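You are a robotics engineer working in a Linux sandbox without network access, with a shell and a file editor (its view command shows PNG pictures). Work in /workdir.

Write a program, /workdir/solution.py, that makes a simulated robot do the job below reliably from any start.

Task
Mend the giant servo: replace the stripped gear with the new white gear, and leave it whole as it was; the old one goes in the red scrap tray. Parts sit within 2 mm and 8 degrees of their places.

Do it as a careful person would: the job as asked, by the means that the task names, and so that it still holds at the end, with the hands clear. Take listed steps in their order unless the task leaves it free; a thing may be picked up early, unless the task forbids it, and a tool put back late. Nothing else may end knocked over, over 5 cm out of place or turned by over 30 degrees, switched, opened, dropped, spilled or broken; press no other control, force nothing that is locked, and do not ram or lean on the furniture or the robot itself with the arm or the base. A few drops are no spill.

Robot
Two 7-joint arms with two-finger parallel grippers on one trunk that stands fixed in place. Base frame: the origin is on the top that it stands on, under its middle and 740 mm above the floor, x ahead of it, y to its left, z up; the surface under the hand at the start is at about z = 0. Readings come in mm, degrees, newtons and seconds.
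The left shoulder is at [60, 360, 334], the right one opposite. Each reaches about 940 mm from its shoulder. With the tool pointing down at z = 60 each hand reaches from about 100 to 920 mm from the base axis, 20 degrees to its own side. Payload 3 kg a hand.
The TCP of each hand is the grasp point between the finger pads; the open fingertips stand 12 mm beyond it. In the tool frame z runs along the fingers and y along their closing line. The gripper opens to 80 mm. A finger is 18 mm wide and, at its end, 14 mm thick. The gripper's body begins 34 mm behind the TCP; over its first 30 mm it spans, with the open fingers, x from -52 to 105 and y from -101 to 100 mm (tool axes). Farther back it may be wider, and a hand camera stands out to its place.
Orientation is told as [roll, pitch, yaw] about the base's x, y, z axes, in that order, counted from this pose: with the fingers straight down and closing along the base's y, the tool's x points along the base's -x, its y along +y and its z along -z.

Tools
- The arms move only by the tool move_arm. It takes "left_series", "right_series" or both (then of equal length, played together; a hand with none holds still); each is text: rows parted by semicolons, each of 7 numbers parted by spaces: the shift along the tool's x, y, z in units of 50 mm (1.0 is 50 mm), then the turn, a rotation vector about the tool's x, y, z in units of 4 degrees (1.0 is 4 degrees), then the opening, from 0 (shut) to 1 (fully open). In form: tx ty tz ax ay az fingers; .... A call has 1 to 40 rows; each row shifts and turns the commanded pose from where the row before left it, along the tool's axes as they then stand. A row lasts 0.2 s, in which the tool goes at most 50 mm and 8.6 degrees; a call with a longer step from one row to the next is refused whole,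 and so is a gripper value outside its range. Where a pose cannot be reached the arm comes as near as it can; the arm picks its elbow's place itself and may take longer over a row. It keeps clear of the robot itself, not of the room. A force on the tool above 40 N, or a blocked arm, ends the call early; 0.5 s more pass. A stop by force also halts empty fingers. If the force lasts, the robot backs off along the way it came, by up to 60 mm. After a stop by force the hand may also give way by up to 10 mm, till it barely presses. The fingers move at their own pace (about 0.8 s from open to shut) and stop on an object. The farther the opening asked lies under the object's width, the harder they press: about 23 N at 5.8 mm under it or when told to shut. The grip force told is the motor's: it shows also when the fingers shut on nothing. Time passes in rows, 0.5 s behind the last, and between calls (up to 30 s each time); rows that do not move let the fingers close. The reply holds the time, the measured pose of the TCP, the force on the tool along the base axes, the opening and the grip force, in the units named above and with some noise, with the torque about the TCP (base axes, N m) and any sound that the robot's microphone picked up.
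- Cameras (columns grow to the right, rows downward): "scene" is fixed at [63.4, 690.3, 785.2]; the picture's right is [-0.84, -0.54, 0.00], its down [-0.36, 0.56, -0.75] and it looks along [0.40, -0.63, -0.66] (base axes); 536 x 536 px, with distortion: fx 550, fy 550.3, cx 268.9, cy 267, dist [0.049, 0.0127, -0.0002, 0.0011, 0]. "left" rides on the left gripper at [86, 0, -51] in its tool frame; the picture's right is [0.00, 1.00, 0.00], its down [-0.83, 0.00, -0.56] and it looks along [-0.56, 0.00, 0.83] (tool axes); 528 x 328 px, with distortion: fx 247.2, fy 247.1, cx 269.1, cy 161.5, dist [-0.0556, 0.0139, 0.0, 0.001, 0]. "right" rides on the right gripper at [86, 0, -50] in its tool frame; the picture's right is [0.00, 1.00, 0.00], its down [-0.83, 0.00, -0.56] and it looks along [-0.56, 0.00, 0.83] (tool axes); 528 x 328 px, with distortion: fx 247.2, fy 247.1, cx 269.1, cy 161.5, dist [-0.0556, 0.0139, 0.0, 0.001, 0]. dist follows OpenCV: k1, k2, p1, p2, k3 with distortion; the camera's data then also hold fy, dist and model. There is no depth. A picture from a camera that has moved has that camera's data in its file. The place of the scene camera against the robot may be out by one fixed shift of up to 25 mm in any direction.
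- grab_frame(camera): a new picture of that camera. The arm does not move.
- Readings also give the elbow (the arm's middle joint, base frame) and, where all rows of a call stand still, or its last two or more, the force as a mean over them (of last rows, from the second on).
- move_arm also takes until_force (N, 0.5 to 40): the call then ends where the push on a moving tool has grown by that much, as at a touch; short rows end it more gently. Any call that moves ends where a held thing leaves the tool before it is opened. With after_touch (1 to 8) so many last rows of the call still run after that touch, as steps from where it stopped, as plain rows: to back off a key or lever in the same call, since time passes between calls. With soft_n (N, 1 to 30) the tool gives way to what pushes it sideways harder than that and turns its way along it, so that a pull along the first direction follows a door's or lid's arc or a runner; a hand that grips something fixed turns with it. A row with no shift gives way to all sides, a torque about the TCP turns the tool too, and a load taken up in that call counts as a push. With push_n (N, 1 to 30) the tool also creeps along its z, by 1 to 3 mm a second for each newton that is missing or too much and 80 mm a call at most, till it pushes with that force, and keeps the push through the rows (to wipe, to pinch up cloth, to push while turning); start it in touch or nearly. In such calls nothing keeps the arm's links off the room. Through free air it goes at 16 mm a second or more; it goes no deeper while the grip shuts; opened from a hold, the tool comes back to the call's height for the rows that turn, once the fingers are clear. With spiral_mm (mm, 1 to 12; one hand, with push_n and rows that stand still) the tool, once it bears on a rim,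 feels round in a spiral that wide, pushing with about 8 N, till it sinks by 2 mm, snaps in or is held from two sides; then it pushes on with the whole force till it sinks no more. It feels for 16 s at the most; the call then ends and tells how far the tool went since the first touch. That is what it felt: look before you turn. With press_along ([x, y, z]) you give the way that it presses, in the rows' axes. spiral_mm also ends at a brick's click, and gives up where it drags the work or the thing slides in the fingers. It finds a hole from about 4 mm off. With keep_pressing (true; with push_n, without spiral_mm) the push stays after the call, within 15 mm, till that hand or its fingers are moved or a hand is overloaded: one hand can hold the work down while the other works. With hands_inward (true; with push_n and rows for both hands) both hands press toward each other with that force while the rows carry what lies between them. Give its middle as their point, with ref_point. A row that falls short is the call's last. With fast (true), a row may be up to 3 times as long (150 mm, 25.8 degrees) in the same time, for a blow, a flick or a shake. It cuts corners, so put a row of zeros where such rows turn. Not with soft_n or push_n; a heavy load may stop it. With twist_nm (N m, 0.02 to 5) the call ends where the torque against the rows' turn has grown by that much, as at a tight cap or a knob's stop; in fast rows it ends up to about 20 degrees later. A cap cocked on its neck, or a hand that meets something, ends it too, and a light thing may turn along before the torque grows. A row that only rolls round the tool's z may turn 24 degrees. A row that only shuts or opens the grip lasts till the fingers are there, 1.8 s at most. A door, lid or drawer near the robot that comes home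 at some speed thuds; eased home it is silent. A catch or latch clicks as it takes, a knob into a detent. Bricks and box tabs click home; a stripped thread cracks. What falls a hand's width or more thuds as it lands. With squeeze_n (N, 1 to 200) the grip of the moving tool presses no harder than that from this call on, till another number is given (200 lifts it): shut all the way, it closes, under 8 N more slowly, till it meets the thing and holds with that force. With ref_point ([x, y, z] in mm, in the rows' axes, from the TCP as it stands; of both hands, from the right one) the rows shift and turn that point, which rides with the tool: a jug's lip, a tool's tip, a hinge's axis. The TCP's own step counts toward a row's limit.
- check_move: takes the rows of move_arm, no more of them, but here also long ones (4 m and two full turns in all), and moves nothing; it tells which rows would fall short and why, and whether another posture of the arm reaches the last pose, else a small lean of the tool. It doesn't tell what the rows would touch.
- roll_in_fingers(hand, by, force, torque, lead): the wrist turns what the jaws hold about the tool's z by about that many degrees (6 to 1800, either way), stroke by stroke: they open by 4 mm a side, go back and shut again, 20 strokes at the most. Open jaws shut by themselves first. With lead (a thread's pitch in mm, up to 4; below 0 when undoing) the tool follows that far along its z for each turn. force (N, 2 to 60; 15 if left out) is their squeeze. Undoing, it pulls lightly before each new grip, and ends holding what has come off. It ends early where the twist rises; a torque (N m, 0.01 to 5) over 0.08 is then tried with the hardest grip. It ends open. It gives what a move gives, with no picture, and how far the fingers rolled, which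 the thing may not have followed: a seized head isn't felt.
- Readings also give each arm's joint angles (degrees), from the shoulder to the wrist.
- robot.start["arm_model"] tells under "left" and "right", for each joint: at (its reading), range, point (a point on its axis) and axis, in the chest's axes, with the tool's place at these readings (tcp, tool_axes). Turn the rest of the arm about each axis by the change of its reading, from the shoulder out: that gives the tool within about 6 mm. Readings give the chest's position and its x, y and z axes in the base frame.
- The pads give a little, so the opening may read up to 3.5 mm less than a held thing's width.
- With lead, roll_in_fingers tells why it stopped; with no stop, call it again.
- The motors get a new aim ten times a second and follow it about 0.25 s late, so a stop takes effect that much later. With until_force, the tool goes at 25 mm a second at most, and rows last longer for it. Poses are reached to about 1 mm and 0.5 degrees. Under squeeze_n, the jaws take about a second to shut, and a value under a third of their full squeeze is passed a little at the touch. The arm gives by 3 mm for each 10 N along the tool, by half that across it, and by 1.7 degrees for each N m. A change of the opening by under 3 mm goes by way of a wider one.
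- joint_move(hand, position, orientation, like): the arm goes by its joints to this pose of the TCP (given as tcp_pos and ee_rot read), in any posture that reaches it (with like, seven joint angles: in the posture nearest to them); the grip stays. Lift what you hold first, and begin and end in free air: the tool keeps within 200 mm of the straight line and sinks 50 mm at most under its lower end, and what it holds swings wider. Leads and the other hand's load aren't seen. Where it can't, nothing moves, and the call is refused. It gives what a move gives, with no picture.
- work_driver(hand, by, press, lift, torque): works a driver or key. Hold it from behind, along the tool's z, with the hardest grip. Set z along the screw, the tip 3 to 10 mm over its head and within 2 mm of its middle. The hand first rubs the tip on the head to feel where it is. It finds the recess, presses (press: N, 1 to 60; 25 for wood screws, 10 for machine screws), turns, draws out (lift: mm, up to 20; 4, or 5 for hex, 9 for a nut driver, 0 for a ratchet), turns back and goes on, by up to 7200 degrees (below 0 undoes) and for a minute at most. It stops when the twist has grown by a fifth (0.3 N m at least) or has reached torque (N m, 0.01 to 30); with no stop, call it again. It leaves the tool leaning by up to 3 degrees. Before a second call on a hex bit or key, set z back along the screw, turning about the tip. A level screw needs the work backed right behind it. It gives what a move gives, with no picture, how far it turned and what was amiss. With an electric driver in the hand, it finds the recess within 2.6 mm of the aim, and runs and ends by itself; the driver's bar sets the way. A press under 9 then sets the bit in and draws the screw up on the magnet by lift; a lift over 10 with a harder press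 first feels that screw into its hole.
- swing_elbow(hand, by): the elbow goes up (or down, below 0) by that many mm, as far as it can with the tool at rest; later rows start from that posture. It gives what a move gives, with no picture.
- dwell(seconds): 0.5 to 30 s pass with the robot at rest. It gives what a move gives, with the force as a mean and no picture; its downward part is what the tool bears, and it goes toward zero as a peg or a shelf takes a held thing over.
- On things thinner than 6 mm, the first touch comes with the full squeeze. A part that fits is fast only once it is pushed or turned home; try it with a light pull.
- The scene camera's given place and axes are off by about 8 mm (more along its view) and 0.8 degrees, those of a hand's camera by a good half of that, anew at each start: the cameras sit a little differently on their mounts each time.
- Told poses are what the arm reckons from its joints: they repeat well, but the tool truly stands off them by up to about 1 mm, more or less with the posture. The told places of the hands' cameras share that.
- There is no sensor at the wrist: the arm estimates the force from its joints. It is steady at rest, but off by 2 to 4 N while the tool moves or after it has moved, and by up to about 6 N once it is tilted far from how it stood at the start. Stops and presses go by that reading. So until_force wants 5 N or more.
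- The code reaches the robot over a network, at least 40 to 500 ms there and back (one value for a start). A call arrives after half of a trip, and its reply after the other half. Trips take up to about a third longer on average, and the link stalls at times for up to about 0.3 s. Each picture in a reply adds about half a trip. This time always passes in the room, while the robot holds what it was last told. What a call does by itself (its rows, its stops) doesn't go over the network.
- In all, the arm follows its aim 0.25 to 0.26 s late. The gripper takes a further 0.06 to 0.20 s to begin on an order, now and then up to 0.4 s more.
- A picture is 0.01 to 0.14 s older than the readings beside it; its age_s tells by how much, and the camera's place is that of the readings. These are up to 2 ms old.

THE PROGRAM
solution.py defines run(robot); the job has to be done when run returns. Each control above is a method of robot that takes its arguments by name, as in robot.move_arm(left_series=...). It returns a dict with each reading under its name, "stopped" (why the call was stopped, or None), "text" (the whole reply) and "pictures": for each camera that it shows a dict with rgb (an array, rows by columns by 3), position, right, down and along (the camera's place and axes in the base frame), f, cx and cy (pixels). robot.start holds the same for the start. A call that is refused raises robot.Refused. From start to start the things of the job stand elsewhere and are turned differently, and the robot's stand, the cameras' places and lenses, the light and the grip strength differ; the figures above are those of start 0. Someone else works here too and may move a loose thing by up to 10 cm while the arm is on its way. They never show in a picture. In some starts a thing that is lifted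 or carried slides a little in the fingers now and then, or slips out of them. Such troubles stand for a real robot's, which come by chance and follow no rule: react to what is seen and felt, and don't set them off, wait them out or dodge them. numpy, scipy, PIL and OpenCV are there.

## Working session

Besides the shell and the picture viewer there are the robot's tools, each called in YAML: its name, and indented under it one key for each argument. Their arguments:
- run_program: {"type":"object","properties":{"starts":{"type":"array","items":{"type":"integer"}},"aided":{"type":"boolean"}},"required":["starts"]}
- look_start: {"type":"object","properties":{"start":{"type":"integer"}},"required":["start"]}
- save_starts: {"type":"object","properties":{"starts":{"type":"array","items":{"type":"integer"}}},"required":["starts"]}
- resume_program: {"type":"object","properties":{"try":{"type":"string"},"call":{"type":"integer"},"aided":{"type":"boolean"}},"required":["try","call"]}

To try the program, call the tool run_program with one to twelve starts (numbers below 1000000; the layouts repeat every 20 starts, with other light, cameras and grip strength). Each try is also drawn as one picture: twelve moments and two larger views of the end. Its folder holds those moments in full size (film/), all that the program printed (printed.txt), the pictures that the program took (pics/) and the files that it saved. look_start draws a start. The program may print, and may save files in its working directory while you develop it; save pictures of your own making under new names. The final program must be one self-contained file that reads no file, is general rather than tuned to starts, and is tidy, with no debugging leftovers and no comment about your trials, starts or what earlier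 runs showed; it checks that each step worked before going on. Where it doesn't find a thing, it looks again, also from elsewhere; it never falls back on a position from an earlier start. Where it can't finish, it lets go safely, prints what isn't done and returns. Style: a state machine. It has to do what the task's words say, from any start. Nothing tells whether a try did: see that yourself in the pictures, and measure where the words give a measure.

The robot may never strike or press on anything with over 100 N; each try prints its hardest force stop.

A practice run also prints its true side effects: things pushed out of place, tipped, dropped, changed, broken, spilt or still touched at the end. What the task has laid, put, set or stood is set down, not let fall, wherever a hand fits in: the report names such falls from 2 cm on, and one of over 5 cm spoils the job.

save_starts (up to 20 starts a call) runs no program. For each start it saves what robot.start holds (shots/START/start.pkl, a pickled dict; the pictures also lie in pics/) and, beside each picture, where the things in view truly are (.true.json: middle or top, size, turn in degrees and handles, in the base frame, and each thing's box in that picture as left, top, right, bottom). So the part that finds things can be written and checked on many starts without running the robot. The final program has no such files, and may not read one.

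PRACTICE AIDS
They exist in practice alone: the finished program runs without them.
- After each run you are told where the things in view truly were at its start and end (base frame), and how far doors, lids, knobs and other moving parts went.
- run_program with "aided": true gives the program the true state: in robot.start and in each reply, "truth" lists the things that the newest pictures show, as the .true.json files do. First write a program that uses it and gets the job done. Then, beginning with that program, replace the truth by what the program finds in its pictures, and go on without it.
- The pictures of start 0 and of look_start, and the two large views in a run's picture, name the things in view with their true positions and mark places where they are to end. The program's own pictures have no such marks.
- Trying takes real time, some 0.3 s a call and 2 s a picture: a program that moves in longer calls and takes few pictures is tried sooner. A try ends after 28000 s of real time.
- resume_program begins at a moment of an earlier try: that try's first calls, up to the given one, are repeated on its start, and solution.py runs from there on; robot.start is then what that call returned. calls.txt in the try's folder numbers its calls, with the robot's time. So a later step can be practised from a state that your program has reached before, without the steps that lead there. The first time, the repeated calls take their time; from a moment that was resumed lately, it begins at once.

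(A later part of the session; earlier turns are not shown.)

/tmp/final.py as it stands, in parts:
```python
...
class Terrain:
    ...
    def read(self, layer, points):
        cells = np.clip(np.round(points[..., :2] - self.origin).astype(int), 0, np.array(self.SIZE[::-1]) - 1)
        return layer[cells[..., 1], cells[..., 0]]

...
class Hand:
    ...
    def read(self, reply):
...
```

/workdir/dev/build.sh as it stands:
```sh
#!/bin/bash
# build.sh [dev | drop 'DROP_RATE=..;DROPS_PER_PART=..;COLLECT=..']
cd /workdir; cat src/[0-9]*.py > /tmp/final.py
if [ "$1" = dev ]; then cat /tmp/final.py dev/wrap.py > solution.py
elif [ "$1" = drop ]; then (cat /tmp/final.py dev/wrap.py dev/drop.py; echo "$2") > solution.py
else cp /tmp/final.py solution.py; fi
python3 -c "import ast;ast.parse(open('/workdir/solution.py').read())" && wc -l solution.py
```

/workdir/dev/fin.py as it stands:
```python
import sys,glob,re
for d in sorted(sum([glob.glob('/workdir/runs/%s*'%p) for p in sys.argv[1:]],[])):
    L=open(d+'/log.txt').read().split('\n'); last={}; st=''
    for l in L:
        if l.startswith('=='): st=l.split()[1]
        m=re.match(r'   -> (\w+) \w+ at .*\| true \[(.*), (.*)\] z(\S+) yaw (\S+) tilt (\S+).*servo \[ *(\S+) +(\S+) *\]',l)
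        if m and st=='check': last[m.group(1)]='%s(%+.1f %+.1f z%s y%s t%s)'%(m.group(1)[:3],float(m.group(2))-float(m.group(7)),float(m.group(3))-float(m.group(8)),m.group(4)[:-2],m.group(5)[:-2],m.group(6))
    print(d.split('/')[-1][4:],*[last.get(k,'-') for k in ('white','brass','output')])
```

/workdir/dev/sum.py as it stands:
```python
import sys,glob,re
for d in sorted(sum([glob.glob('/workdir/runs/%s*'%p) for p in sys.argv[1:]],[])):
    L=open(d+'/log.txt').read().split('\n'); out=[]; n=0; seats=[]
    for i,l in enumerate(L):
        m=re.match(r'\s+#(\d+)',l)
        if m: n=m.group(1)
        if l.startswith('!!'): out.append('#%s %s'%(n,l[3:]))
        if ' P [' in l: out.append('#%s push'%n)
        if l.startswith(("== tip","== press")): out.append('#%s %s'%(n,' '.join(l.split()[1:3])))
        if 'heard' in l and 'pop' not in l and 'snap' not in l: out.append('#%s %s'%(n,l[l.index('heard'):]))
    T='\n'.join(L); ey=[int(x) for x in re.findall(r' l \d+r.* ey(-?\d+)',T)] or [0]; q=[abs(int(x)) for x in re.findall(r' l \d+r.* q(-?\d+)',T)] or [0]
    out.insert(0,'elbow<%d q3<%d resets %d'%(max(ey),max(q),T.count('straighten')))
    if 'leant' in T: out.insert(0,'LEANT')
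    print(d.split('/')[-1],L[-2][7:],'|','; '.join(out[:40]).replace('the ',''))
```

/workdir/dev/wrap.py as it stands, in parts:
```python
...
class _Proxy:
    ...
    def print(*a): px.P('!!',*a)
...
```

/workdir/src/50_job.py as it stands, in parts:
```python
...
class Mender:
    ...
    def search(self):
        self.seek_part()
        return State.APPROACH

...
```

run_program:
  starts: [131,18,217,202,206,210,204,209]
  aided: true

```text
start 131: the program ran to its end; ended at 311 s after 193 calls; force stops 0; side effects: none; picture: runs/037_start131/film.png
truly, at the start (base frame, mm): white gear middle [287.0, -120.0, 27.0], turned -90.0 degrees; gear cover middle [357.0, 40.0, 89.0], turned -90.0 degrees; red servo arm middle [357.0, 56.0, 117.0], turned -90.0 degrees; red scrap tray top [405.0, -80.0, 16.0], turned 8.0 degrees; servo leaflet middle [646.0, 17.0, 133.0], turned -92.0 degrees; clamped giant servo middle [357.0, 40.0, 66.0], turned -90.0 degrees; red scrap tray middle [405.0, -80.0, 23.0], turned 8.0 degrees; servo project board middle [357.0, 40.0, 14.0], turned -90.0 degrees
truly, at the end (base frame, mm): gear cover middle [357.0, 40.0, 89.0], turned -90.0 degrees; red servo arm middle [357.0, 56.0, 117.0], turned -90.0 degrees; stripped gear middle [406.0, -80.0, 23.0], turned -111.0 degrees; red scrap tray top [405.0, -80.0, 16.0], turned 8.0 degrees; clamped giant servo middle [357.0, 40.0, 66.0], turned -90.0 degrees; servo project board middle [357.0, 40.0, 14.0], turned -90.0 degrees; red scrap tray middle [405.0, -80.0, 23.0], turned 8.0 degrees; servo leaflet middle [646.0, 17.0, 133.0], turned -92.0 degrees; white signal plug middle [387.0, -742.0, 5.0], turned -90.0 degrees

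start 18: the program ran to its end; ended at 276 s after 197 calls; force stops 0; side effects: none; picture: runs/037_start18/film.png
truly, at the start (base frame, mm): white gear middle [287.0, -120.0, 27.0], turned -90.0 degrees; gear cover middle [357.0, 40.0, 89.0], turned -90.0 degrees; red servo arm middle [357.0, 56.0, 117.0], turned -90.0 degrees; red scrap tray top [197.0, -134.0, 16.0], turned 23.0 degrees; servo leaflet middle [645.0, 47.0, 133.0], turned -89.0 degrees; clamped giant servo middle [357.0, 40.0, 66.0], turned -90.0 degrees; servo project board middle [357.0, 40.0, 14.0], turned -90.0 degrees
truly, at the end (base frame, mm): gear cover middle [356.0, 41.0, 89.0], turned -89.0 degrees; red servo arm middle [356.0, 56.0, 117.0], turned -90.0 degrees; stripped gear middle [196.0, -132.0, 23.0], turned -90.0 degrees; red scrap tray top [197.0, -134.0, 16.0], turned 23.0 degrees; clamped giant servo middle [356.0, 41.0, 66.0], turned -90.0 degrees; servo project board middle [357.0, 40.0, 14.0], turned -90.0 degrees; servo leaflet middle [645.0, 47.0, 133.0], turned -89.0 degrees; red scrap tray middle [197.0, -134.0, 23.0], turned 23.0 degrees; white signal plug middle [387.0, -742.0, 5.0], turned -90.0 degrees

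start 217: the program ran to its end; ended at 272 s after 195 calls; force stops 0; side effects: none; picture: runs/037_start217/film.png
truly, at the start (base frame, mm): white gear middle [287.0, -20.0, 27.0], turned -90.0 degrees; gear cover middle [357.0, 140.0, 89.0], turned -90.0 degrees; red servo arm middle [357.0, 156.0, 117.0], turned -90.0 degrees; red scrap tray top [260.0, -114.0, 16.0], turned 41.0 degrees; servo leaflet middle [639.0, 140.0, 133.0], turned -90.0 degrees; clamped giant servo middle [357.0, 140.0, 66.0], turned -90.0 degrees; servo project board middle [357.0, 140.0, 14.0], turned -90.0 degrees; red scrap tray middle [260.0, -114.0, 23.0], turned 41.0 degrees
truly, at the end (base frame, mm): gear cover middle [356.0, 141.0, 89.0], turned -89.0 degrees; red servo arm middle [356.0, 156.0, 117.0], turned -90.0 degrees; stripped gear middle [260.0, -114.0, 23.0], turned -90.0 degrees; red scrap tray top [260.0, -114.0, 16.0], turned 41.0 degrees; clamped giant servo middle [356.0, 141.0, 66.0], turned -90.0 degrees; servo project board middle [357.0, 140.0, 14.0], turned -90.0 degrees; servo leaflet middle [639.0, 140.0, 133.0], turned -90.0 degrees; red scrap tray middle [260.0, -114.0, 23.0], turned 41.0 degrees; white signal plug middle [387.0, -642.0, 5.0], turned -90.0 degrees

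start 202: the program ran to its end; ended at 313 s after 202 calls; force stops 0; side effects: none; picture: runs/037_start202/film.png
truly, at the start (base frame, mm): white gear middle [287.0, -20.0, 27.0], turned -90.0 degrees; gear cover middle [357.0, 140.0, 89.0], turned -90.0 degrees; red servo arm middle [357.0, 156.0, 117.0], turned -90.0 degrees; red scrap tray top [298.0, -111.0, 16.0], turned 136.0 degrees; servo leaflet middle [646.0, 156.0, 133.0], turned -90.0 degrees; red scrap tray middle [298.0, -111.0, 23.0], turned 136.0 degrees; clamped giant servo middle [357.0, 140.0, 66.0], turned -90.0 degrees; servo project board middle [357.0, 140.0, 14.0], turned -90.0 degrees
truly, at the end (base frame, mm): gear cover middle [356.0, 141.0, 89.0], turned -90.0 degrees; red servo arm middle [356.0, 156.0, 117.0], turned -90.0 degrees; stripped gear middle [298.0, -109.0, 23.0], turned -92.0 degrees; red scrap tray top [298.0, -111.0, 16.0], turned 136.0 degrees; clamped giant servo middle [356.0, 141.0, 66.0], turned -90.0 degrees; servo project board middle [357.0, 140.0, 14.0], turned -90.0 degrees; servo leaflet middle [646.0, 156.0, 133.0], turned -90.0 degrees; red scrap tray middle [298.0, -111.0, 23.0], turned 136.0 degrees; white signal plug middle [387.0, -642.0, 5.0], turned -90.0 degrees

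start 206: the program ran to its end; ended at 291 s after 211 calls; force stops 0; side effects: none; picture: runs/037_start206/film.png
truly, at the start (base frame, mm): white gear middle [237.0, -120.0, 27.0], turned -90.0 degrees; gear cover middle [307.0, 40.0, 89.0], turned -90.0 degrees; red servo arm middle [307.0, 56.0, 117.0], turned -90.0 degrees; red scrap tray top [222.0, -211.0, 16.0], turned 62.0 degrees; servo leaflet middle [600.0, 37.0, 133.0], turned -90.0 degrees; red scrap tray middle [222.0, -211.0, 23.0], turned 62.0 degrees
truly, at the end (base frame, mm): gear cover middle [307.0, 41.0, 89.0], turned -89.0 degrees; red servo arm middle [306.0, 56.0, 117.0], turned -90.0 degrees; stripped gear middle [222.0, -211.0, 23.0], turned -89.0 degrees; red scrap tray top [222.0, -211.0, 16.0], turned 61.0 degrees; clamped giant servo middle [307.0, 41.0, 66.0], turned -90.0 degrees; servo project board middle [307.0, 40.0, 14.0], turned -90.0 degrees; servo leaflet middle [600.0, 37.0, 133.0], turned -90.0 degrees; red scrap tray middle [222.0, -211.0, 23.0], turned 61.0 degrees; white signal plug middle [337.0, -742.0, 5.0], turned -90.0 degrees

start 210: the program ran to its end; ended at 321 s after 190 calls; force stops 0; side effects: none; picture: runs/037_start210/film.png
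truly, at the start (base frame, mm): white gear middle [287.0, 30.0, 27.0], turned -90.0 degrees; gear cover middle [357.0, 190.0, 89.0], turned -90.0 degrees; red servo arm middle [357.0, 206.0, 117.0], turned -90.0 degrees; red scrap tray top [372.0, 0.0, 16.0], turned -176.0 degrees; servo leaflet middle [642.0, 169.0, 133.0], turned -90.0 degrees; red scrap tray middle [372.0, 0.0, 23.0], turned -176.0 degrees; clamped giant servo middle [357.0, 190.0, 66.0], turned -90.0 degrees; servo project board middle [357.0, 190.0, 14.0], turned -90.0 degrees
truly, at the end (base frame, mm): gear cover middle [357.0, 191.0, 89.0], turned -90.0 degrees; red servo arm middle [357.0, 206.0, 117.0], turned -90.0 degrees; stripped gear middle [373.0, 0.0, 23.0], turned -90.0 degrees; red scrap tray top [372.0, 0.0, 16.0], turned -176.0 degrees; clamped giant servo middle [357.0, 191.0, 66.0], turned -90.0 degrees; servo project board middle [357.0, 190.0, 14.0], turned -90.0 degrees; red scrap tray middle [372.0, 0.0, 23.0], turned -176.0 degrees; servo leaflet middle [642.0, 169.0, 133.0], turned -90.0 degrees; white signal plug middle [387.0, -592.0, 5.0], turned -90.0 degrees

start 204: the program ran to its end; ended at 365 s after 213 calls; force stops 0; side effects: none; picture: runs/037_start204/film.png
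truly, at the start (base frame, mm): white gear middle [287.0, -120.0, 27.0], turned -90.0 degrees; gear cover middle [357.0, 40.0, 89.0], turned -90.0 degrees; red servo arm middle [357.0, 56.0, 117.0], turned -90.0 degrees; red scrap tray top [366.0, -77.0, 16.0], turned -1.0 degrees; servo leaflet middle [643.0, 21.0, 133.0], turned -89.0 degrees; red scrap tray middle [366.0, -77.0, 23.0], turned -1.0 degrees; clamped giant servo middle [357.0, 40.0, 66.0], turned -90.0 degrees; servo project board middle [357.0, 40.0, 14.0], turned -90.0 degrees
truly, at the end (base frame, mm): gear cover middle [356.0, 41.0, 89.0], turned -90.0 degrees; red servo arm middle [356.0, 56.0, 117.0], turned -89.0 degrees; stripped gear middle [366.0, -77.0, 23.0], turned -132.0 degrees; red scrap tray top [366.0, -77.0, 16.0], turned -1.0 degrees; clamped giant servo middle [356.0, 41.0, 66.0], turned -90.0 degrees; servo project board middle [357.0, 40.0, 14.0], turned -90.0 degrees; red scrap tray middle [366.0, -77.0, 23.0], turned -1.0 degrees; servo leaflet middle [643.0, 21.0, 133.0], turned -89.0 degrees; white signal plug middle [387.0, -742.0, 5.0], turned -90.0 degrees

start 209: the program ran to its end; ended at 283 s after 211 calls; force stops 0; side effects: none; picture: runs/037_start209/film.png
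truly, at the start (base frame, mm): white gear middle [287.0, -20.0, 27.0], turned -90.0 degrees; gear cover middle [357.0, 140.0, 89.0], turned -90.0 degrees; red servo arm middle [357.0, 156.0, 117.0], turned -90.0 degrees; red scrap tray top [298.0, -115.0, 16.0], turned -109.0 degrees; servo leaflet middle [640.0, 119.0, 133.0], turned -91.0 degrees; red scrap tray middle [298.0, -115.0, 23.0], turned -109.0 degrees; clamped giant servo middle [357.0, 140.0, 66.0], turned -90.0 degrees; servo project board middle [357.0, 140.0, 14.0], turned -90.0 degrees
truly, at the end (base frame, mm): gear cover middle [356.0, 141.0, 89.0], turned -90.0 degrees; red servo arm middle [356.0, 156.0, 117.0], turned -89.0 degrees; stripped gear middle [298.0, -115.0, 23.0], turned -93.0 degrees; red scrap tray top [298.0, -115.0, 16.0], turned -109.0 degrees; clamped giant servo middle [356.0, 141.0, 66.0], turned -90.0 degrees; servo project board middle [357.0, 140.0, 14.0], turned -90.0 degrees; servo leaflet middle [640.0, 119.0, 133.0], turned -91.0 degrees; red scrap tray middle [298.0, -115.0, 23.0], turned -109.0 degrees; white signal plug middle [387.0, -642.0, 5.0], turned -90.0 degrees
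```

```bash
cd /workdir && python3 dev/sum.py 037 2>&1 | cut -c1-260; python3 dev/fin.py 037 | cut -c1-220; python3 dev/margins.py 037 | awk '{split($7,a,":"); if (a[2]<0.62) print}'; grep -h "== search\|== press\|== recover" runs/037*/log.txt | sort | uniq -c
```

```text
037_start131 t311 | elbow<419 q3<31 resets 0; #23 servo arm has shifted in fingers; #193 servo is mended
037_start18 t276 | elbow<424 q3<45 resets 0; #197 servo is mended
037_start202 t313 | elbow<412 q3<30 resets 0; #168 gear cover stops 5.4 mm above its seat; #202 servo is mended
037_start204 t365 | elbow<414 q3<35 resets 0; #182 gear cover stops 5.2 mm above its seat; #213 servo is mended
037_start206 t291 | elbow<413 q3<42 resets 1; #211 servo is mended
037_start209 t283 | elbow<414 q3<28 resets 0; #211 servo is mended
037_start210 t321 | elbow<418 q3<32 resets 0; #190 servo is mended
037_start217 t272 | elbow<413 q3<52 resets 1; #195 servo is mended
start131 whi(-0.5 +16.4 z80 y2 t0) bra(-0.3 -5.8 z85 y-8 t0) out(-0.4 +15.3 z93 y-1 t0)
start18 whi(+0.2 +15.5 z80 y1 t0) bra(+0.6 -5.6 z85 y0 t0) out(+0.1 +16.2 z93 y0 t0)
start202 whi(+1.3 +14.9 z80 y-60 t0) bra(+1.2 -6.1 z85 y1 t0) out(-0.1 +15.8 z93 y1 t0)
start204 whi(+0.4 +14.6 z80 y38 t0) bra(+0.3 -6.3 z85 y-1 t0) out(+0.4 +15.7 z93 y-2 t0)
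start206 whi(+0.2 +15.0 z80 y-24 t0) bra(+0.0 -5.5 z85 y7 t0) out(-0.1 +15.0 z93 y0 t0)
start209 whi(+0.5 +15.0 z80 y-1 t0) bra(+0.3 -5.9 z85 y1 t0) out(+0.1 +14.8 z93 y-1 t0)
start210 whi(-0.2 +16.2 z80 y1 t0) bra(-0.2 -5.8 z85 y0 t0) out(+0.1 +15.0 z93 y-2 t0)
start217 whi(-0.8 +15.2 z80 y1 t0) bra(-0.8 -6.7 z85 y0 t0) out(-0.8 +15.0 z93 y1 t0)
approach/off  arm    n 8 med 0.78 | 037_131:0.68 037_18:0.69 037_217:0.70 037_206:0.76
approach/off  brass  n 8 med 0.48 | 037_18:0.43 037_131:0.45 037_209:0.47 037_217:0.48
approach/off  cover  n 8 med 0.78 | 037_131:0.71 037_18:0.72 037_204:0.72 037_206:0.74
approach/off  outpu  n 8 med 0.62 | 037_217:0.50 037_131:0.56 037_18:0.56 037_204:0.62
approach/off  strip  n 8 med 0.70 | 037_18:0.65 037_131:0.68 037_202:0.68 037_217:0.68
approach/on   arm    n 8 med 0.85 | 037_18:0.76 037_131:0.78 037_217:0.82 037_206:0.83
approach/on   brass  n 8 med 0.77 | 037_206:0.00 037_131:0.73 037_217:0.73 037_18:0.74
approach/on   cover  n 8 med 0.71 | 037_209:0.04 037_206:0.66 037_18:0.69 037_204:0.69
approach/on   outpu  n 8 med 0.68 | 037_131:0.56 037_18:0.59 037_217:0.60 037_206:0.67
approach/on   white  n 8 med 0.70 | 037_204:0.35 037_18:0.63 037_217:0.66 037_131:0.69
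calibrate     arm    n 8 med 0.88 | 037_18:0.77 037_131:0.78 037_217:0.81 037_206:0.85
calibrate     shut_  n 8 med 0.76 | 037_131:0.70 037_18:0.71 037_206:0.73 037_217:0.73
check/off     arm    n 8 med 0.85 | 037_18:0.76 037_131:0.77 037_206:0.81 037_217:0.82
check/off     brass  n 8 med 0.78 | 037_18:0.73 037_206:0.73 037_131:0.74 037_217:0.77
check/off     cover  n 8 med 0.74 | 037_18:0.71 037_131:0.73 037_204:0.74 037_206:0.74
check/off     outpu  n 8 med 0.69 | 037_131:0.58 037_18:0.59 037_217:0.61 037_204:0.69
check/off     strip  n 8 med 0.81 | 037_131:0.75 037_217:0.76 037_18:0.78 037_202:0.81
check/on      arm    n 8 med 0.24 | 037_204:0.19 037_131:0.21 037_206:0.21 037_209:0.24
check/on      brass  n 7 med 0.31 | 037_217:0.13 037_210:0.16 037_18:0.18 037_131:0.31
check/on      cover  n 7 med 0.24 | 037_18:0.22 037_204:0.23 037_217:0.23 037_131:0.24
check/on      outpu  n 8 med 0.25 | 037_217:0.14 037_206:0.22 037_209:0.23 037_210:0.24
check/on      white  n 7 med 0.38 | 037_209:0.23 037_206:0.29 037_131:0.37 037_18:0.38
find_servo    shut_  n 8 med 0.72 | 037_18:0.69 037_131:0.70 037_204:0.72 037_206:0.72
inspect       arm    n 8 med 0.89 | 037_18:0.78 037_131:0.82 037_217:0.82 037_206:0.87
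inspect       cover  n 8 med 0.92 | 037_131:0.88 037_204:0.88 037_18:0.91 037_206:0.92
inspect       tray   n 8 med 0.85 | 037_202:0.78 037_18:0.81 037_217:0.81 037_131:0.85
inspect/off   strip  n 8 med 0.81 | 037_131:0.79 037_18:0.79 037_217:0.79 037_206:0.80
lift/off      arm    n 8 med 0.80 | 037_18:0.67 037_131:0.72 037_217:0.73 037_206:0.79
lift/off      brass  n 8 med 0.81 | 037_18:0.77 037_131:0.79 037_217:0.79 037_209:0.80
lift/off      cover  n 8 med 0.79 | 037_131:0.71 037_18:0.71 037_217:0.76 037_206:0.77
lift/off      outpu  n 8 med 0.77 | 037_18:0.73 037_206:0.75 037_217:0.75 037_209:0.76
lift/off      strip  n 8 med 0.72 | 037_217:0.67 037_131:0.71 037_202:0.71 037_210:0.72
lift/on       arm    n 8 med 0.80 | 037_18:0.70 037_131:0.74 037_217:0.76 037_206:0.78
lift/on       brass  n 7 med 0.74 | 037_131:0.72 037_18:0.72 037_217:0.72 037_202:0.74
lift/on       cover  n 7 med 0.80 | 037_131:0.71 037_18:0.72 037_217:0.77 037_206:0.80
lift/on       outpu  n 8 med 0.74 | 037_18:0.66 037_131:0.69 037_206:0.73 037_217:0.74
lift/on       white  n 7 med 0.68 | 037_131:0.62 037_18:0.65 037_217:0.65 037_202:0.68
park/off      arm    n 8 med 0.82 | 037_18:0.71 037_131:0.77 037_217:0.77 037_206:0.81
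park/off      brass  n 8 med 0.78 | 037_202:0.73 037_131:0.74 037_217:0.75 037_18:0.77
park/off      cover  n 8 med 0.81 | 037_131:0.73 037_18:0.73 037_217:0.79 037_206:0.80
park/off      outpu  n 8 med 0.73 | 037_18:0.68 037_206:0.70 037_131:0.72 037_217:0.72
scrap/off     strip  n 8 med 0.70 | 037_202:0.54 037_18:0.67 037_210:0.68 037_217:0.70
seat/on       arm    n 8 med 0.80 | 037_18:0.70 037_131:0.73 037_217:0.75 037_206:0.79
seat/on       brass  n 7 med 0.82 | 037_18:0.79 037_217:0.80 037_209:0.81 037_204:0.82
seat/on       cover  n 7 med 0.77 | 037_18:0.70 037_131:0.72 037_202:0.77 037_206:0.77
seat/on       outpu  n 8 med 0.78 | 037_18:0.70 037_204:0.75 037_206:0.75 037_131:0.78
seat/on       white  n 7 med 0.75 | 037_217:0.71 037_131:0.72 037_206:0.72 037_202:0.75
survey        tray   n 8 med 0.85 | 037_131:0.71 037_204:0.75 037_210:0.84 037_18:0.85
survey        white  n 8 med 0.77 | 037_209:0.71 037_18:0.75 037_204:0.75 037_206:0.76
track         servo  n 8 med 0.66 | 037_131:0.59 037_217:0.59 037_18:0.60 037_206:0.65
      1 == search brass gear t159 cpu11
      1 == search gear cover t200 cpu13
      1 == search white gear t164 cpu10
```

```bash
cd /workdir; cat dev/fin.py; awk '/== seat white/{f=1} f' runs/037_start202/log.txt | grep -- "->\|== seat\|!!\| U " | cut -c1-200 | head -50; python3 - <<'E'
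import pickle,glob
f=sorted(glob.glob('/workdir/runs/037_start202/v*.pkl'))
for n in f[-14:-12]:
    d=pickle.load(open(n,'rb'))
    for t in d['reply']['truth']:
        if 'gear' in t['name']: print(n[-8:],t)
E
```

```text
import sys,glob,re
for d in sorted(sum([glob.glob('/workdir/runs/%s*'%p) for p in sys.argv[1:]],[])):
    L=open(d+'/log.txt').read().split('\n'); last={}; st=''
    for l in L:
        if l.startswith('=='): st=l.split()[1]
        m=re.match(r'   -> (\w+) \w+ at .*\| true \[(.*), (.*)\] z(\S+) yaw (\S+) tilt (\S+).*servo \[ *(\S+) +(\S+) *\]',l)
        if m and st=='check': last[m.group(1)]='%s(%+.1f %+.1f z%s y%s t%s)'%(m.group(1)[:3],float(m.group(2))-float(m.group(7)),float(m.group(3))-float(m.group(8)),m.group(4)[:-2],m.group(5)[:-2],m.group(6))
    print(d.split('/')[-1][4:],*[last.get(k,'-') for k in ('white','brass','output')])
== seat white gear t158 cpu11
   #106 t169.8 l 28r U [356.6, 155.5, 97.9] [0.3, 0.1, -89.9] F [-0.7, 1.0, 0.1] op 10.7 gf 29.4 ey312 q1 STOP stopped in row 28 (left hand): the force on the tool changed 
   -> white gear at [355.8 155.7  80.5] yaw -60.0 tilt 0.1 | true [357.0, 155.0] z80.0 yaw -60.0 tilt 0 hold  servo [355.8 140.4] 0.09
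   -> white gear at [355.7 155.7  80.2] yaw 0.1 tilt 0.0 | true [357.0, 155.0] z80.0 yaw -60.0 tilt 0 hold  servo [355.71 140.1 ] 0.09
   -> brass gear at [396.6 480.2  12.3] yaw -0.8 tilt 0.1 | true [397.0, 480.0] z12.0 yaw 0.0 tilt 0 hold  servo [355.71 140.1 ] 0.09
   #116 t182.1 l 7r U [396.6, 480.4, 32.2] [-0.2, 0.1, -90.6] F [0.0, 0.2, 0.5] op 23.7 gf 0.0 ey382 q-9  
   -> brass gear at [396.6 480.2  12.3] yaw -0.8 tilt 0.1 | true [397.0, 480.0] z12.0 yaw 0.0 tilt 1 hold [-3.300e-01  1.000e-02  2.001e+01] servo [355.71 140.1 ] 0.09
   -> brass gear at [396.  480.1  27.3] yaw -0.8 tilt 0.2 | true [397.0, 480.0] z27.0 yaw 0.0 tilt 1 hold [-0.32 -0.57 20.03] servo [355.71 140.1 ] 0.09
== seat brass gear t185 cpu12
   #126 t199.8 l 25r U [356.7, 134.3, 105.2] [0.1, 0.4, -89.6] F [0.0, 0.9, 0.3] op 10.7 gf 28.8 ey309 q-3 STOP stopped in row 25 (left hand): the force on the tool changed 
   -> brass gear at [355.7 134.   85.3] yaw 0.2 tilt 0.2 | true [357.0, 134.0] z85.0 yaw 1.0 tilt 0 hold  servo [355.98 140.03] 0.14
   -> brass gear at [355.8 134.5  85.3] yaw 0.1 tilt 0.0 | true [357.0, 134.0] z85.0 yaw 1.0 tilt 0 hold  servo [355.8  140.05] 0.09
   -> output gear at [ 395.3 -180.4   12. ] yaw -1.2 tilt 0.1 | true [396.0, -180.0] z12.0 yaw 0.0 tilt 0 hold  servo [355.8  140.05] 0.09
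   #137 t214.2 l 9r U [395.4, -180.3, 33.4] [0.2, -0.2, -91.3] F [0.2, 0.9, 1.7] op 23.7 gf 0.0 ey139 q4  
   -> output gear at [ 395.3 -180.4   12. ] yaw -1.2 tilt 0.1 | true [395.0, -180.0] z12.0 yaw 0.0 tilt 1 hold [-4.600e-01  1.000e-02  2.147e+01] servo [355.8  140.05] 0.09
   -> output gear at [ 395.2 -180.5   35.6] yaw -1.2 tilt 0.2 | true [396.0, -180.0] z35.0 yaw 0.0 tilt 0 hold [-0.45 -0.46 21.48] servo [355.8  140.05] 0.09
== seat output gear t217 cpu13
   #147 t231.2 l 23r U [356.5, 155.8, 114.7] [-0.2, 0.4, -89.7] F [0.0, 0.6, 1.9] op 11.1 gf 28.7 ey325 q-2 STOP stopped in row 23 (left hand): the force on the tool changed 
   -> output gear at [355.9 155.4  93.3] yaw 0.4 tilt 0.2 | true [356.0, 156.0] z93.0 yaw 1.0 tilt 0 hold  servo [355.78 139.95] 0.18
   -> output gear at [356.1 155.8  93.3] yaw 0.2 tilt 0.0 | true [356.0, 156.0] z93.0 yaw 1.0 tilt 0 hold  servo [356.13 140.16] 0.2
   -> gear cover at [416.2 319.7  12.3] yaw 0.0 tilt 0.3 | true [417.0, 320.0] z12.0 yaw 0.0 tilt 0 hold  servo [356.13 140.16] 0.2
   #157 t242.9 l 11r U [416.3, 319.8, 37.6] [0.4, -0.4, -90.0] F [-0.5, 0.8, 0.9] op 57.1 gf 0.0 ey323 q-5  
   -> gear cover at [416.2 319.7  12.3] yaw 0.0 tilt 0.3 | true [417.0, 320.0] z12.0 yaw 0.0 tilt 0 hold [ 0.37  0.   25.74] servo [356.13 140.16] 0.2
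   -> gear cover at [416.  319.6  42.2] yaw -0.1 tilt 0.3 | true [417.0, 320.0] z42.0 yaw 0.0 tilt 0 hold [ 0.42 -0.6  25.82] servo [356.13 140.16] 0.2
== seat gear cover t246 cpu13
   #167 t260.1 l 32r U [357.7, 139.5, 100.9] [0.0, 0.1, -90.0] F [-0.2, -0.2, 1.1] op 39.7 gf 29.0 ey308 q-3 STOP stopped in row 25 (left hand): the force on the tool changed 
   #168 t261.6 l 9r U [357.1, 139.1, 101.1] [0.0, 0.2, -90.0] F [-0.1, 0.8, 1.0] op 39.7 gf 29.1 ey308 q-3 STOP stopped in row 4 (left hand): the force on the tool changed  
!! the gear cover stops 5.4 mm above its seat
   #174 t274.9 l 32r U [356.1, 139.6, 95.8] [0.2, -0.4, -90.0] F [0.3, 0.3, -0.1] op 39.7 gf 28.8 ey304 q-2 STOP stopped in row 31 (left hand): the force on the tool changed ['heard: snap']
   -> gear cover at [355.3 140.   70.4] yaw 0.1 tilt 0.2 | true [356.0, 140.0] z70.0 yaw 0.0 tilt 0 hold  servo [355.9  140.23] 0.26
   -> gear cover at [355.5 140.   70.2] yaw 0.2 tilt 0.0 | true [356.0, 140.0] z70.0 yaw 0.0 tilt 0 hold  servo [355.45 139.97] 0.2
   -> servo arm at [396.4 -40.6  11.9] yaw -0.2 tilt 0.0 | true [397.0, -41.0] z12.0 yaw 0.0 tilt 0 hold  servo [355.45 139.97] 0.2
   #184 t286.7 l 8r U [396.8, -41.0, 26.1] [0.0, -0.1, -90.0] F [-0.4, 1.3, 1.7] op 34.6 gf 0.1 ey188 q1  
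   -> servo arm at [396.4 -40.6  11.9] yaw -0.2 tilt 0.0 | true [397.0, -41.0] z12.0 yaw 0.0 tilt 0 hold [ 0.3   0.   14.22] servo [355.45 139.97] 0.2
   -> servo arm at [396.1 -40.4  30.5] yaw -0.1 tilt 0.2 | true [397.0, -40.0] z30.0 yaw 0.0 tilt 0 hold [ 0.13 -1.04 14.05] servo [355.45 139.97] 0.2
== seat servo arm t290 cpu14
   #192 t297.4 l 15r U [357.2, 155.4, 132.4] [0.2, 0.1, -89.5] F [-0.3, 0.2, 2.5] op 17.2 gf 29.5 ey335 q-1 STOP stopped in row 7 (left hand): the force on the tool changed  
   #193 t300.2 l 12r U [356.2, 155.8, 124.2] [0.1, 0.1, -89.5] F [0.0, 0.1, 1.1] op 17.2 gf 28.8 ey331 q-1 STOP stopped in row 11 (left hand): the force on the tool changed ['heard: snap']
   -> servo arm at [355.1 156.  110.2] yaw 0.3 tilt 0.1 | true [356.0, 156.0] z110.0 yaw 0.0 tilt 0 hold  servo [355.57 140.18] 0.27
   -> servo arm at [355.5 156.4 110.2] yaw 0.4 tilt 0.0 | true [356.0, 156.0] z110.0 yaw 0.0 tilt 0 hold  servo [355.63 140.75] 0.39
!! the servo is mended
   -> stripped gear at [ 297.6 -109.2   15.6] yaw -0.5 tilt 0.0 | true [298.0, -109.0] z16.0 yaw -2.0 tilt 0 hold  servo [355.72 140.64] 0.48
v150.pkl {'name': 'white gear', 'centre': [357.0, 155.0, 87.0], 'size': [30.0, 30.0, 13.0], 'yaw': -150.0, 'tilt': 0, 'foot_top_z': [80.0, 93.0]}
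v150.pkl {'name': 'brass gear', 'centre': [357.0, 134.0, 93.0], 'size': [30.0, 30.0, 17.0], 'yaw': -89.0, 'tilt': 0, 'foot_top_z': [85.0, 102.0]}
v150.pkl {'name': 'output gear', 'centre': [356.0, 156.0, 106.0], 'size': [30.0, 30.0, 26.0], 'yaw': -89.0, 'tilt': 0, 'foot_top_z': [93.0, 119.0]}
v150.pkl {'name': 'gear cover', 'centre': [417.0, 320.0, 31.0], 'size': [73.0, 40.0, 38.0], 'yaw': -90.0, 'tilt': 0, 'foot_top_z': [12.0, 50.0]}
v150.pkl {'name': 'stripped gear', 'centre': [298.0, -109.0, 23.0], 'size': [30.0, 30.0, 13.0], 'yaw': -92.0, 'tilt': 0, 'foot_top_z': [16.0, 29.0]}
v154.pkl {'name': 'black gear', 'centre': [356.0, 134.0, 80.0], 'size': [30.0, 30.0, 11.0], 'yaw': -90.0, 'tilt': 0, 'foot_top_z': [74.0, 85.0]}
v154.pkl {'name': 'white gear', 'centre': [357.0, 155.0, 87.0], 'size': [30.0, 30.0, 13.0], 'yaw': -150.0, 'tilt': 0, 'foot_top_z': [80.0, 93.0]}
v154.pkl {'name': 'brass gear', 'centre': [357.0, 134.0, 93.0], 'size': [30.0, 30.0, 17.0], 'yaw': -89.0, 'tilt': 0, 'foot_top_z': [85.0, 102.0]}
v154.pkl {'name': 'output gear', 'centre': [356.0, 156.0, 106.0], 'size': [30.0, 30.0, 26.0], 'yaw': -89.0, 'tilt': 0, 'foot_top_z': [93.0, 119.0]}
v154.pkl {'name': 'gear cover', 'centre': [417.0, 320.0, 31.0], 'size': [73.0, 40.0, 38.0], 'yaw': -90.0, 'tilt': 0, 'foot_top_z': [12.0, 50.0]}
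```

```bash
cd /workdir && dev/build.sh && awk 'length>120' solution.py; cp solution.py keep/solution_038.py; cp -r src keep/src_038; grep -c "truth\|pickle\|open(" solution.py
```

```text
1598 solution.py
0
```

run_program:
  starts: [140,141,142,145,156,157,158,159]

```text
start 140: the program ran to its end; ended at 302 s after 190 calls; force stops 0; side effects: none; picture: runs/038_start140/film.png
truly, at the start (base frame, mm): white gear middle [287.0, 30.0, 27.0], turned -90.0 degrees; gear cover middle [357.0, 190.0, 89.0], turned -90.0 degrees; red servo arm middle [357.0, 206.0, 117.0], turned -90.0 degrees; red scrap tray top [377.0, 25.0, 16.0], turned 62.0 degrees; servo leaflet middle [638.0, 114.0, 133.0], turned -90.0 degrees; red scrap tray middle [377.0, 25.0, 23.0], turned 62.0 degrees; clamped giant servo middle [357.0, 190.0, 66.0], turned -90.0 degrees; servo project board middle [357.0, 190.0, 14.0], turned -90.0 degrees
truly, at the end (base frame, mm): gear cover middle [356.0, 191.0, 89.0], turned -89.0 degrees; red servo arm middle [356.0, 207.0, 117.0], turned -89.0 degrees; stripped gear middle [378.0, 26.0, 23.0], turned -88.0 degrees; red scrap tray top [377.0, 25.0, 16.0], turned 62.0 degrees; clamped giant servo middle [356.0, 191.0, 66.0], turned -90.0 degrees; servo project board middle [357.0, 190.0, 14.0], turned -90.0 degrees; red scrap tray middle [377.0, 25.0, 23.0], turned 62.0 degrees; servo leaflet middle [638.0, 114.0, 133.0], turned -90.0 degrees; white signal plug middle [387.0, -592.0, 5.0], turned -90.0 degrees
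the servo is mended

start 141: the program ran to its end; ended at 305 s after 199 calls; force stops 0; side effects: none; picture: runs/038_start141/film.png
truly, at the start (base frame, mm): white gear middle [237.0, -70.0, 27.0], turned -90.0 degrees; gear cover middle [307.0, 90.0, 89.0], turned -90.0 degrees; red servo arm middle [307.0, 106.0, 117.0], turned -90.0 degrees; red scrap tray top [338.0, -90.0, 16.0], turned 85.0 degrees; red scrap tray middle [338.0, -90.0, 23.0], turned 85.0 degrees; servo leaflet middle [589.0, 90.0, 133.0], turned -90.0 degrees; clamped giant servo middle [307.0, 90.0, 66.0], turned -90.0 degrees; servo project board middle [307.0, 90.0, 14.0], turned -90.0 degrees
truly, at the end (base frame, mm): gear cover middle [306.0, 91.0, 89.0], turned -90.0 degrees; red servo arm middle [306.0, 106.0, 117.0], turned -90.0 degrees; stripped gear middle [338.0, -90.0, 23.0], turned -90.0 degrees; red scrap tray top [338.0, -90.0, 16.0], turned 85.0 degrees; clamped giant servo middle [306.0, 91.0, 66.0], turned -90.0 degrees; servo project board middle [307.0, 90.0, 14.0], turned -90.0 degrees; red scrap tray middle [338.0, -90.0, 23.0], turned 85.0 degrees; servo leaflet middle [589.0, 90.0, 133.0], turned -90.0 degrees; white signal plug middle [337.0, -692.0, 5.0], turned -90.0 degrees
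the gear cover stops 5.5 mm above its seat
the servo is mended

start 142: the program ran to its end; ended at 258 s after 194 calls; force stops 0; side effects: none; picture: runs/038_start142/film.png
truly, at the start (base frame, mm): white gear middle [287.0, -20.0, 27.0], turned -90.0 degrees; gear cover middle [357.0, 140.0, 89.0], turned -90.0 degrees; red servo arm middle [357.0, 156.0, 117.0], turned -90.0 degrees; red scrap tray top [298.0, -111.0, 16.0], turned 136.0 degrees; servo leaflet middle [646.0, 157.0, 133.0], turned -90.0 degrees; clamped giant servo middle [357.0, 140.0, 66.0], turned -90.0 degrees; servo project board middle [357.0, 140.0, 14.0], turned -90.0 degrees
truly, at the end (base frame, mm): gear cover middle [357.0, 141.0, 89.0], turned -90.0 degrees; red servo arm middle [357.0, 156.0, 117.0], turned -90.0 degrees; stripped gear middle [298.0, -109.0, 23.0], turned -91.0 degrees; red scrap tray top [298.0, -111.0, 16.0], turned 136.0 degrees; clamped giant servo middle [357.0, 141.0, 66.0], turned -90.0 degrees; servo project board middle [357.0, 140.0, 14.0], turned -90.0 degrees; servo leaflet middle [646.0, 157.0, 133.0], turned -90.0 degrees; red scrap tray middle [298.0, -111.0, 23.0], turned 136.0 degrees; white signal plug middle [387.0, -642.0, 5.0], turned -90.0 degrees
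the servo is mended

start 145: the program ran to its end; ended at 257 s after 186 calls; force stops 0; side effects: none; picture: runs/038_start145/film.png
truly, at the start (base frame, mm): white gear middle [287.0, -20.0, 27.0], turned -90.0 degrees; gear cover middle [357.0, 140.0, 89.0], turned -90.0 degrees; red servo arm middle [357.0, 156.0, 117.0], turned -90.0 degrees; red scrap tray top [389.0, -16.0, 16.0], turned -5.0 degrees; servo leaflet middle [644.0, 156.0, 133.0], turned -91.0 degrees; red scrap tray middle [389.0, -16.0, 23.0], turned -5.0 degrees; clamped giant servo middle [357.0, 140.0, 66.0], turned -90.0 degrees; servo project board middle [357.0, 140.0, 14.0], turned -90.0 degrees
truly, at the end (base frame, mm): gear cover middle [357.0, 140.0, 89.0], turned -90.0 degrees; red servo arm middle [357.0, 156.0, 117.0], turned -90.0 degrees; stripped gear middle [389.0, -16.0, 23.0], turned -90.0 degrees; red scrap tray top [389.0, -16.0, 16.0], turned -5.0 degrees; clamped giant servo middle [357.0, 140.0, 66.0], turned -90.0 degrees; servo project board middle [357.0, 140.0, 14.0], turned -90.0 degrees; red scrap tray middle [389.0, -16.0, 23.0], turned -5.0 degrees; servo leaflet middle [644.0, 156.0, 133.0], turned -91.0 degrees; white signal plug middle [387.0, -642.0, 5.0], turned -90.0 degrees
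the servo is mended

start 156: the program ran to its end; ended at 352 s after 191 calls; force stops 0; side effects: none; picture: runs/038_start156/film.png
truly, at the start (base frame, mm): white gear middle [287.0, -120.0, 27.0], turned -90.0 degrees; gear cover middle [357.0, 40.0, 89.0], turned -90.0 degrees; red servo arm middle [357.0, 56.0, 117.0], turned -90.0 degrees; red scrap tray top [244.0, -204.0, 16.0], turned -162.0 degrees; servo leaflet middle [642.0, 58.0, 133.0], turned -92.0 degrees; clamped giant servo middle [357.0, 40.0, 66.0], turned -90.0 degrees; servo project board middle [357.0, 40.0, 14.0], turned -90.0 degrees; red scrap tray middle [244.0, -204.0, 23.0], turned -162.0 degrees
truly, at the end (base frame, mm): gear cover middle [357.0, 41.0, 89.0], turned -89.0 degrees; red servo arm middle [357.0, 56.0, 117.0], turned -89.0 degrees; stripped gear middle [244.0, -205.0, 23.0], turned -91.0 degrees; red scrap tray top [244.0, -204.0, 16.0], turned -163.0 degrees; clamped giant servo middle [357.0, 41.0, 66.0], turned -90.0 degrees; servo project board middle [357.0, 40.0, 14.0], turned -90.0 degrees; servo leaflet middle [642.0, 58.0, 133.0], turned -92.0 degrees; red scrap tray middle [244.0, -204.0, 23.0], turned -163.0 degrees; white signal plug middle [387.0, -742.0, 5.0], turned -90.0 degrees
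the servo is mended

start 157: the program ran to its end; ended at 281 s after 190 calls; force stops 0; side effects: none; picture: runs/038_start157/film.png
truly, at the start (base frame, mm): white gear middle [287.0, -20.0, 27.0], turned -90.0 degrees; gear cover middle [357.0, 140.0, 89.0], turned -90.0 degrees; red servo arm middle [357.0, 156.0, 117.0], turned -90.0 degrees; servo leaflet middle [639.0, 140.0, 133.0], turned -90.0 degrees; clamped giant servo middle [357.0, 140.0, 66.0], turned -90.0 degrees; servo project board middle [357.0, 140.0, 14.0], turned -90.0 degrees; red scrap tray middle [260.0, -114.0, 23.0], turned 41.0 degrees
truly, at the end (base frame, mm): gear cover middle [357.0, 141.0, 89.0], turned -90.0 degrees; red servo arm middle [357.0, 156.0, 117.0], turned -90.0 degrees; stripped gear middle [261.0, -114.0, 23.0], turned -91.0 degrees; red scrap tray top [260.0, -114.0, 16.0], turned 41.0 degrees; clamped giant servo middle [357.0, 141.0, 66.0], turned -90.0 degrees; servo project board middle [357.0, 140.0, 14.0], turned -90.0 degrees; servo leaflet middle [639.0, 140.0, 133.0], turned -90.0 degrees; red scrap tray middle [260.0, -114.0, 23.0], turned 41.0 degrees; white signal plug middle [387.0, -642.0, 5.0], turned -90.0 degrees
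the servo is mended

start 158: the program ran to its end; ended at 286 s after 208 calls; force stops 0; side effects: none; picture: runs/038_start158/film.png
truly, at the start (base frame, mm): white gear middle [287.0, -120.0, 27.0], turned -90.0 degrees; gear cover middle [357.0, 40.0, 89.0], turned -90.0 degrees; red servo arm middle [357.0, 56.0, 117.0], turned -90.0 degrees; red scrap tray top [197.0, -134.0, 16.0], turned 23.0 degrees; servo leaflet middle [645.0, 47.0, 133.0], turned -89.0 degrees; clamped giant servo middle [357.0, 40.0, 66.0], turned -90.0 degrees; servo project board middle [357.0, 40.0, 14.0], turned -90.0 degrees
truly, at the end (base frame, mm): gear cover middle [357.0, 41.0, 89.0], turned -89.0 degrees; red servo arm middle [357.0, 56.0, 117.0], turned -90.0 degrees; stripped gear middle [197.0, -134.0, 23.0], turned -91.0 degrees; red scrap tray top [197.0, -134.0, 16.0], turned 23.0 degrees; clamped giant servo middle [357.0, 41.0, 66.0], turned -90.0 degrees; servo project board middle [357.0, 40.0, 14.0], turned -90.0 degrees; servo leaflet middle [645.0, 47.0, 133.0], turned -89.0 degrees; red scrap tray middle [197.0, -134.0, 23.0], turned 23.0 degrees; white signal plug middle [387.0, -742.0, 5.0], turned -90.0 degrees
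the servo is mended

start 159: the program ran to its end; ended at 300 s after 194 calls; force stops 0; side effects: none; picture: runs/038_start159/film.png
truly, at the start (base frame, mm): white gear middle [287.0, 30.0, 27.0], turned -90.0 degrees; gear cover middle [357.0, 190.0, 89.0], turned -90.0 degrees; red servo arm middle [357.0, 206.0, 117.0], turned -90.0 degrees; red scrap tray top [386.0, 42.0, 16.0], turned -36.0 degrees; servo leaflet middle [644.0, 188.0, 133.0], turned -91.0 degrees; clamped giant servo middle [357.0, 190.0, 66.0], turned -90.0 degrees; red scrap tray middle [386.0, 42.0, 23.0], turned -36.0 degrees; servo project board middle [357.0, 190.0, 14.0], turned -90.0 degrees
truly, at the end (base frame, mm): gear cover middle [356.0, 192.0, 89.0], turned -89.0 degrees; red servo arm middle [355.0, 207.0, 117.0], turned -89.0 degrees; stripped gear middle [386.0, 44.0, 23.0], turned -90.0 degrees; red scrap tray top [386.0, 42.0, 16.0], turned -36.0 degrees; clamped giant servo middle [356.0, 192.0, 66.0], turned -89.0 degrees; servo project board middle [357.0, 190.0, 14.0], turned -90.0 degrees; red scrap tray middle [386.0, 42.0, 23.0], turned -36.0 degrees; servo leaflet middle [644.0, 188.0, 133.0], turned -91.0 degrees; white signal plug middle [387.0, -592.0, 5.0], turned -90.0 degrees
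the servo is mended
```

```bash
cd /workdir; cat > dev/drift.py <<'E'
# drift.py runprefix... : where the servo body is after each step (tracked, and true rounded), against its first place
import sys,glob,re,pickle,collections,numpy as np
T=collections.defaultdict(list);Q=collections.defaultdict(list);order=[]
for run in sorted(sum([glob.glob('/workdir/runs/%s*'%a) for a in sys.argv[1:]],[])):
    L=open(run+'/log.txt').read().split('\n')
    if any('left the fingers' in l or 'DROP' in l or 'dropped' in l for l in L): continue
    first=tfirst=None;prev=st=None;true=None
    for l in L:
        m=re.match(r'== (\w+) (.*?) ?t\d+',l)
        if m: prev=st; st,part=m.groups()
        m=re.match(r'\s+#(\d+) picture',l)
        if m:
            for t in pickle.load(open(run+'/v%03d.pkl'%int(m.group(1)),'rb'))['reply'].get('truth') or []:
                if t['name']=='clamped giant servo': true=np.array(t['centre'][:2]); tfirst=true if tfirst is None else tfirst
        m=re.search(r'servo \[ *(\S+) +(\S+) *\] (\S+)',l)
        if m and (st=='lift' and prev=='grasp' and not any(k[0]=='on' for k in seen) if False else st in('approach','check','inspect','lift')):
            p=np.array([float(x) for x in m.groups()])
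            if first is None: first=p; n=collections.Counter()
            if st=='approach' and prev=='choose_step': n[part]+=1
            key=('off' if n[part]==1 and part!='white gear' else 'on',part,st)
            if key[0]=='off' and st=='check' or key[0]=='on' and st in('lift','approach'): continue
            if key not in order: order.append(key)
            T[key].append(p-first);Q[key].append(true-tfirst)
np.set_printoptions(precision=2,suppress=True)
for k in order: print('%-36s n%2d tracked'%(' '.join(k),len(T[k])),np.mean(T[k],0),'+-',np.std(T[k],0),' true',np.mean(Q[k],0))
E
python3 dev/drift.py 023 035 037
```

```text
off servo arm approach               n17 tracked [0. 0. 0.] +- [0. 0. 0.]  true [0. 0.]
off servo arm lift                   n17 tracked [0. 0. 0.] +- [0. 0. 0.]  true [0.   0.06]
off gear cover approach              n17 tracked [0.03 0.03 0.04] +- [0.22 0.24 0.09]  true [0.   0.06]
off gear cover lift                  n17 tracked [0.03 0.03 0.04] +- [0.22 0.24 0.09]  true [-0.18  0.06]
off output gear approach             n17 tracked [-0.27  0.17  0.1 ] +- [0.22 0.26 0.1 ]  true [-0.18  0.06]
off output gear lift                 n17 tracked [-0.27  0.17  0.1 ] +- [0.22 0.26 0.1 ]  true [-0.18  0.06]
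off brass gear approach              n20 tracked [-0.15  0.14  0.05] +- [0.31 0.36 0.1 ]  true [-0.15  0.05]
off brass gear lift                  n17 tracked [-0.24  0.23  0.04] +- [0.26 0.33 0.1 ]  true [-0.18  0.06]
off stripped gear approach           n17 tracked [-0.25 -0.   -0.07] +- [0.21 0.23 0.13]  true [-0.18  0.06]
off stripped gear lift               n17 tracked [-0.25 -0.   -0.07] +- [0.21 0.23 0.13]  true [-0.18  0.12]
on white gear check                  n17 tracked [-0.34  0.11 -0.03] +- [0.25 0.2  0.12]  true [-0.18  0.12]
on brass gear check                  n17 tracked [-0.33  0.08 -0.01] +- [0.24 0.24 0.11]  true [-0.18  0.12]
on output gear check                 n17 tracked [-0.2   0.18  0.1 ] +- [0.27 0.21 0.1 ]  true [-0.18  0.12]
on gear cover check                  n20 tracked [-0.42  0.53  0.16] +- [0.43 0.37 0.11]  true [-0.45  0.75]
on servo arm check                   n17 tracked [-0.5   0.69  0.25] +- [0.44 0.34 0.18]  true [-0.59  0.94]
off stripped gear inspect            n17 tracked [-0.49  0.64  0.34] +- [0.45 0.35 0.19]  true [-0.59  0.94]
```

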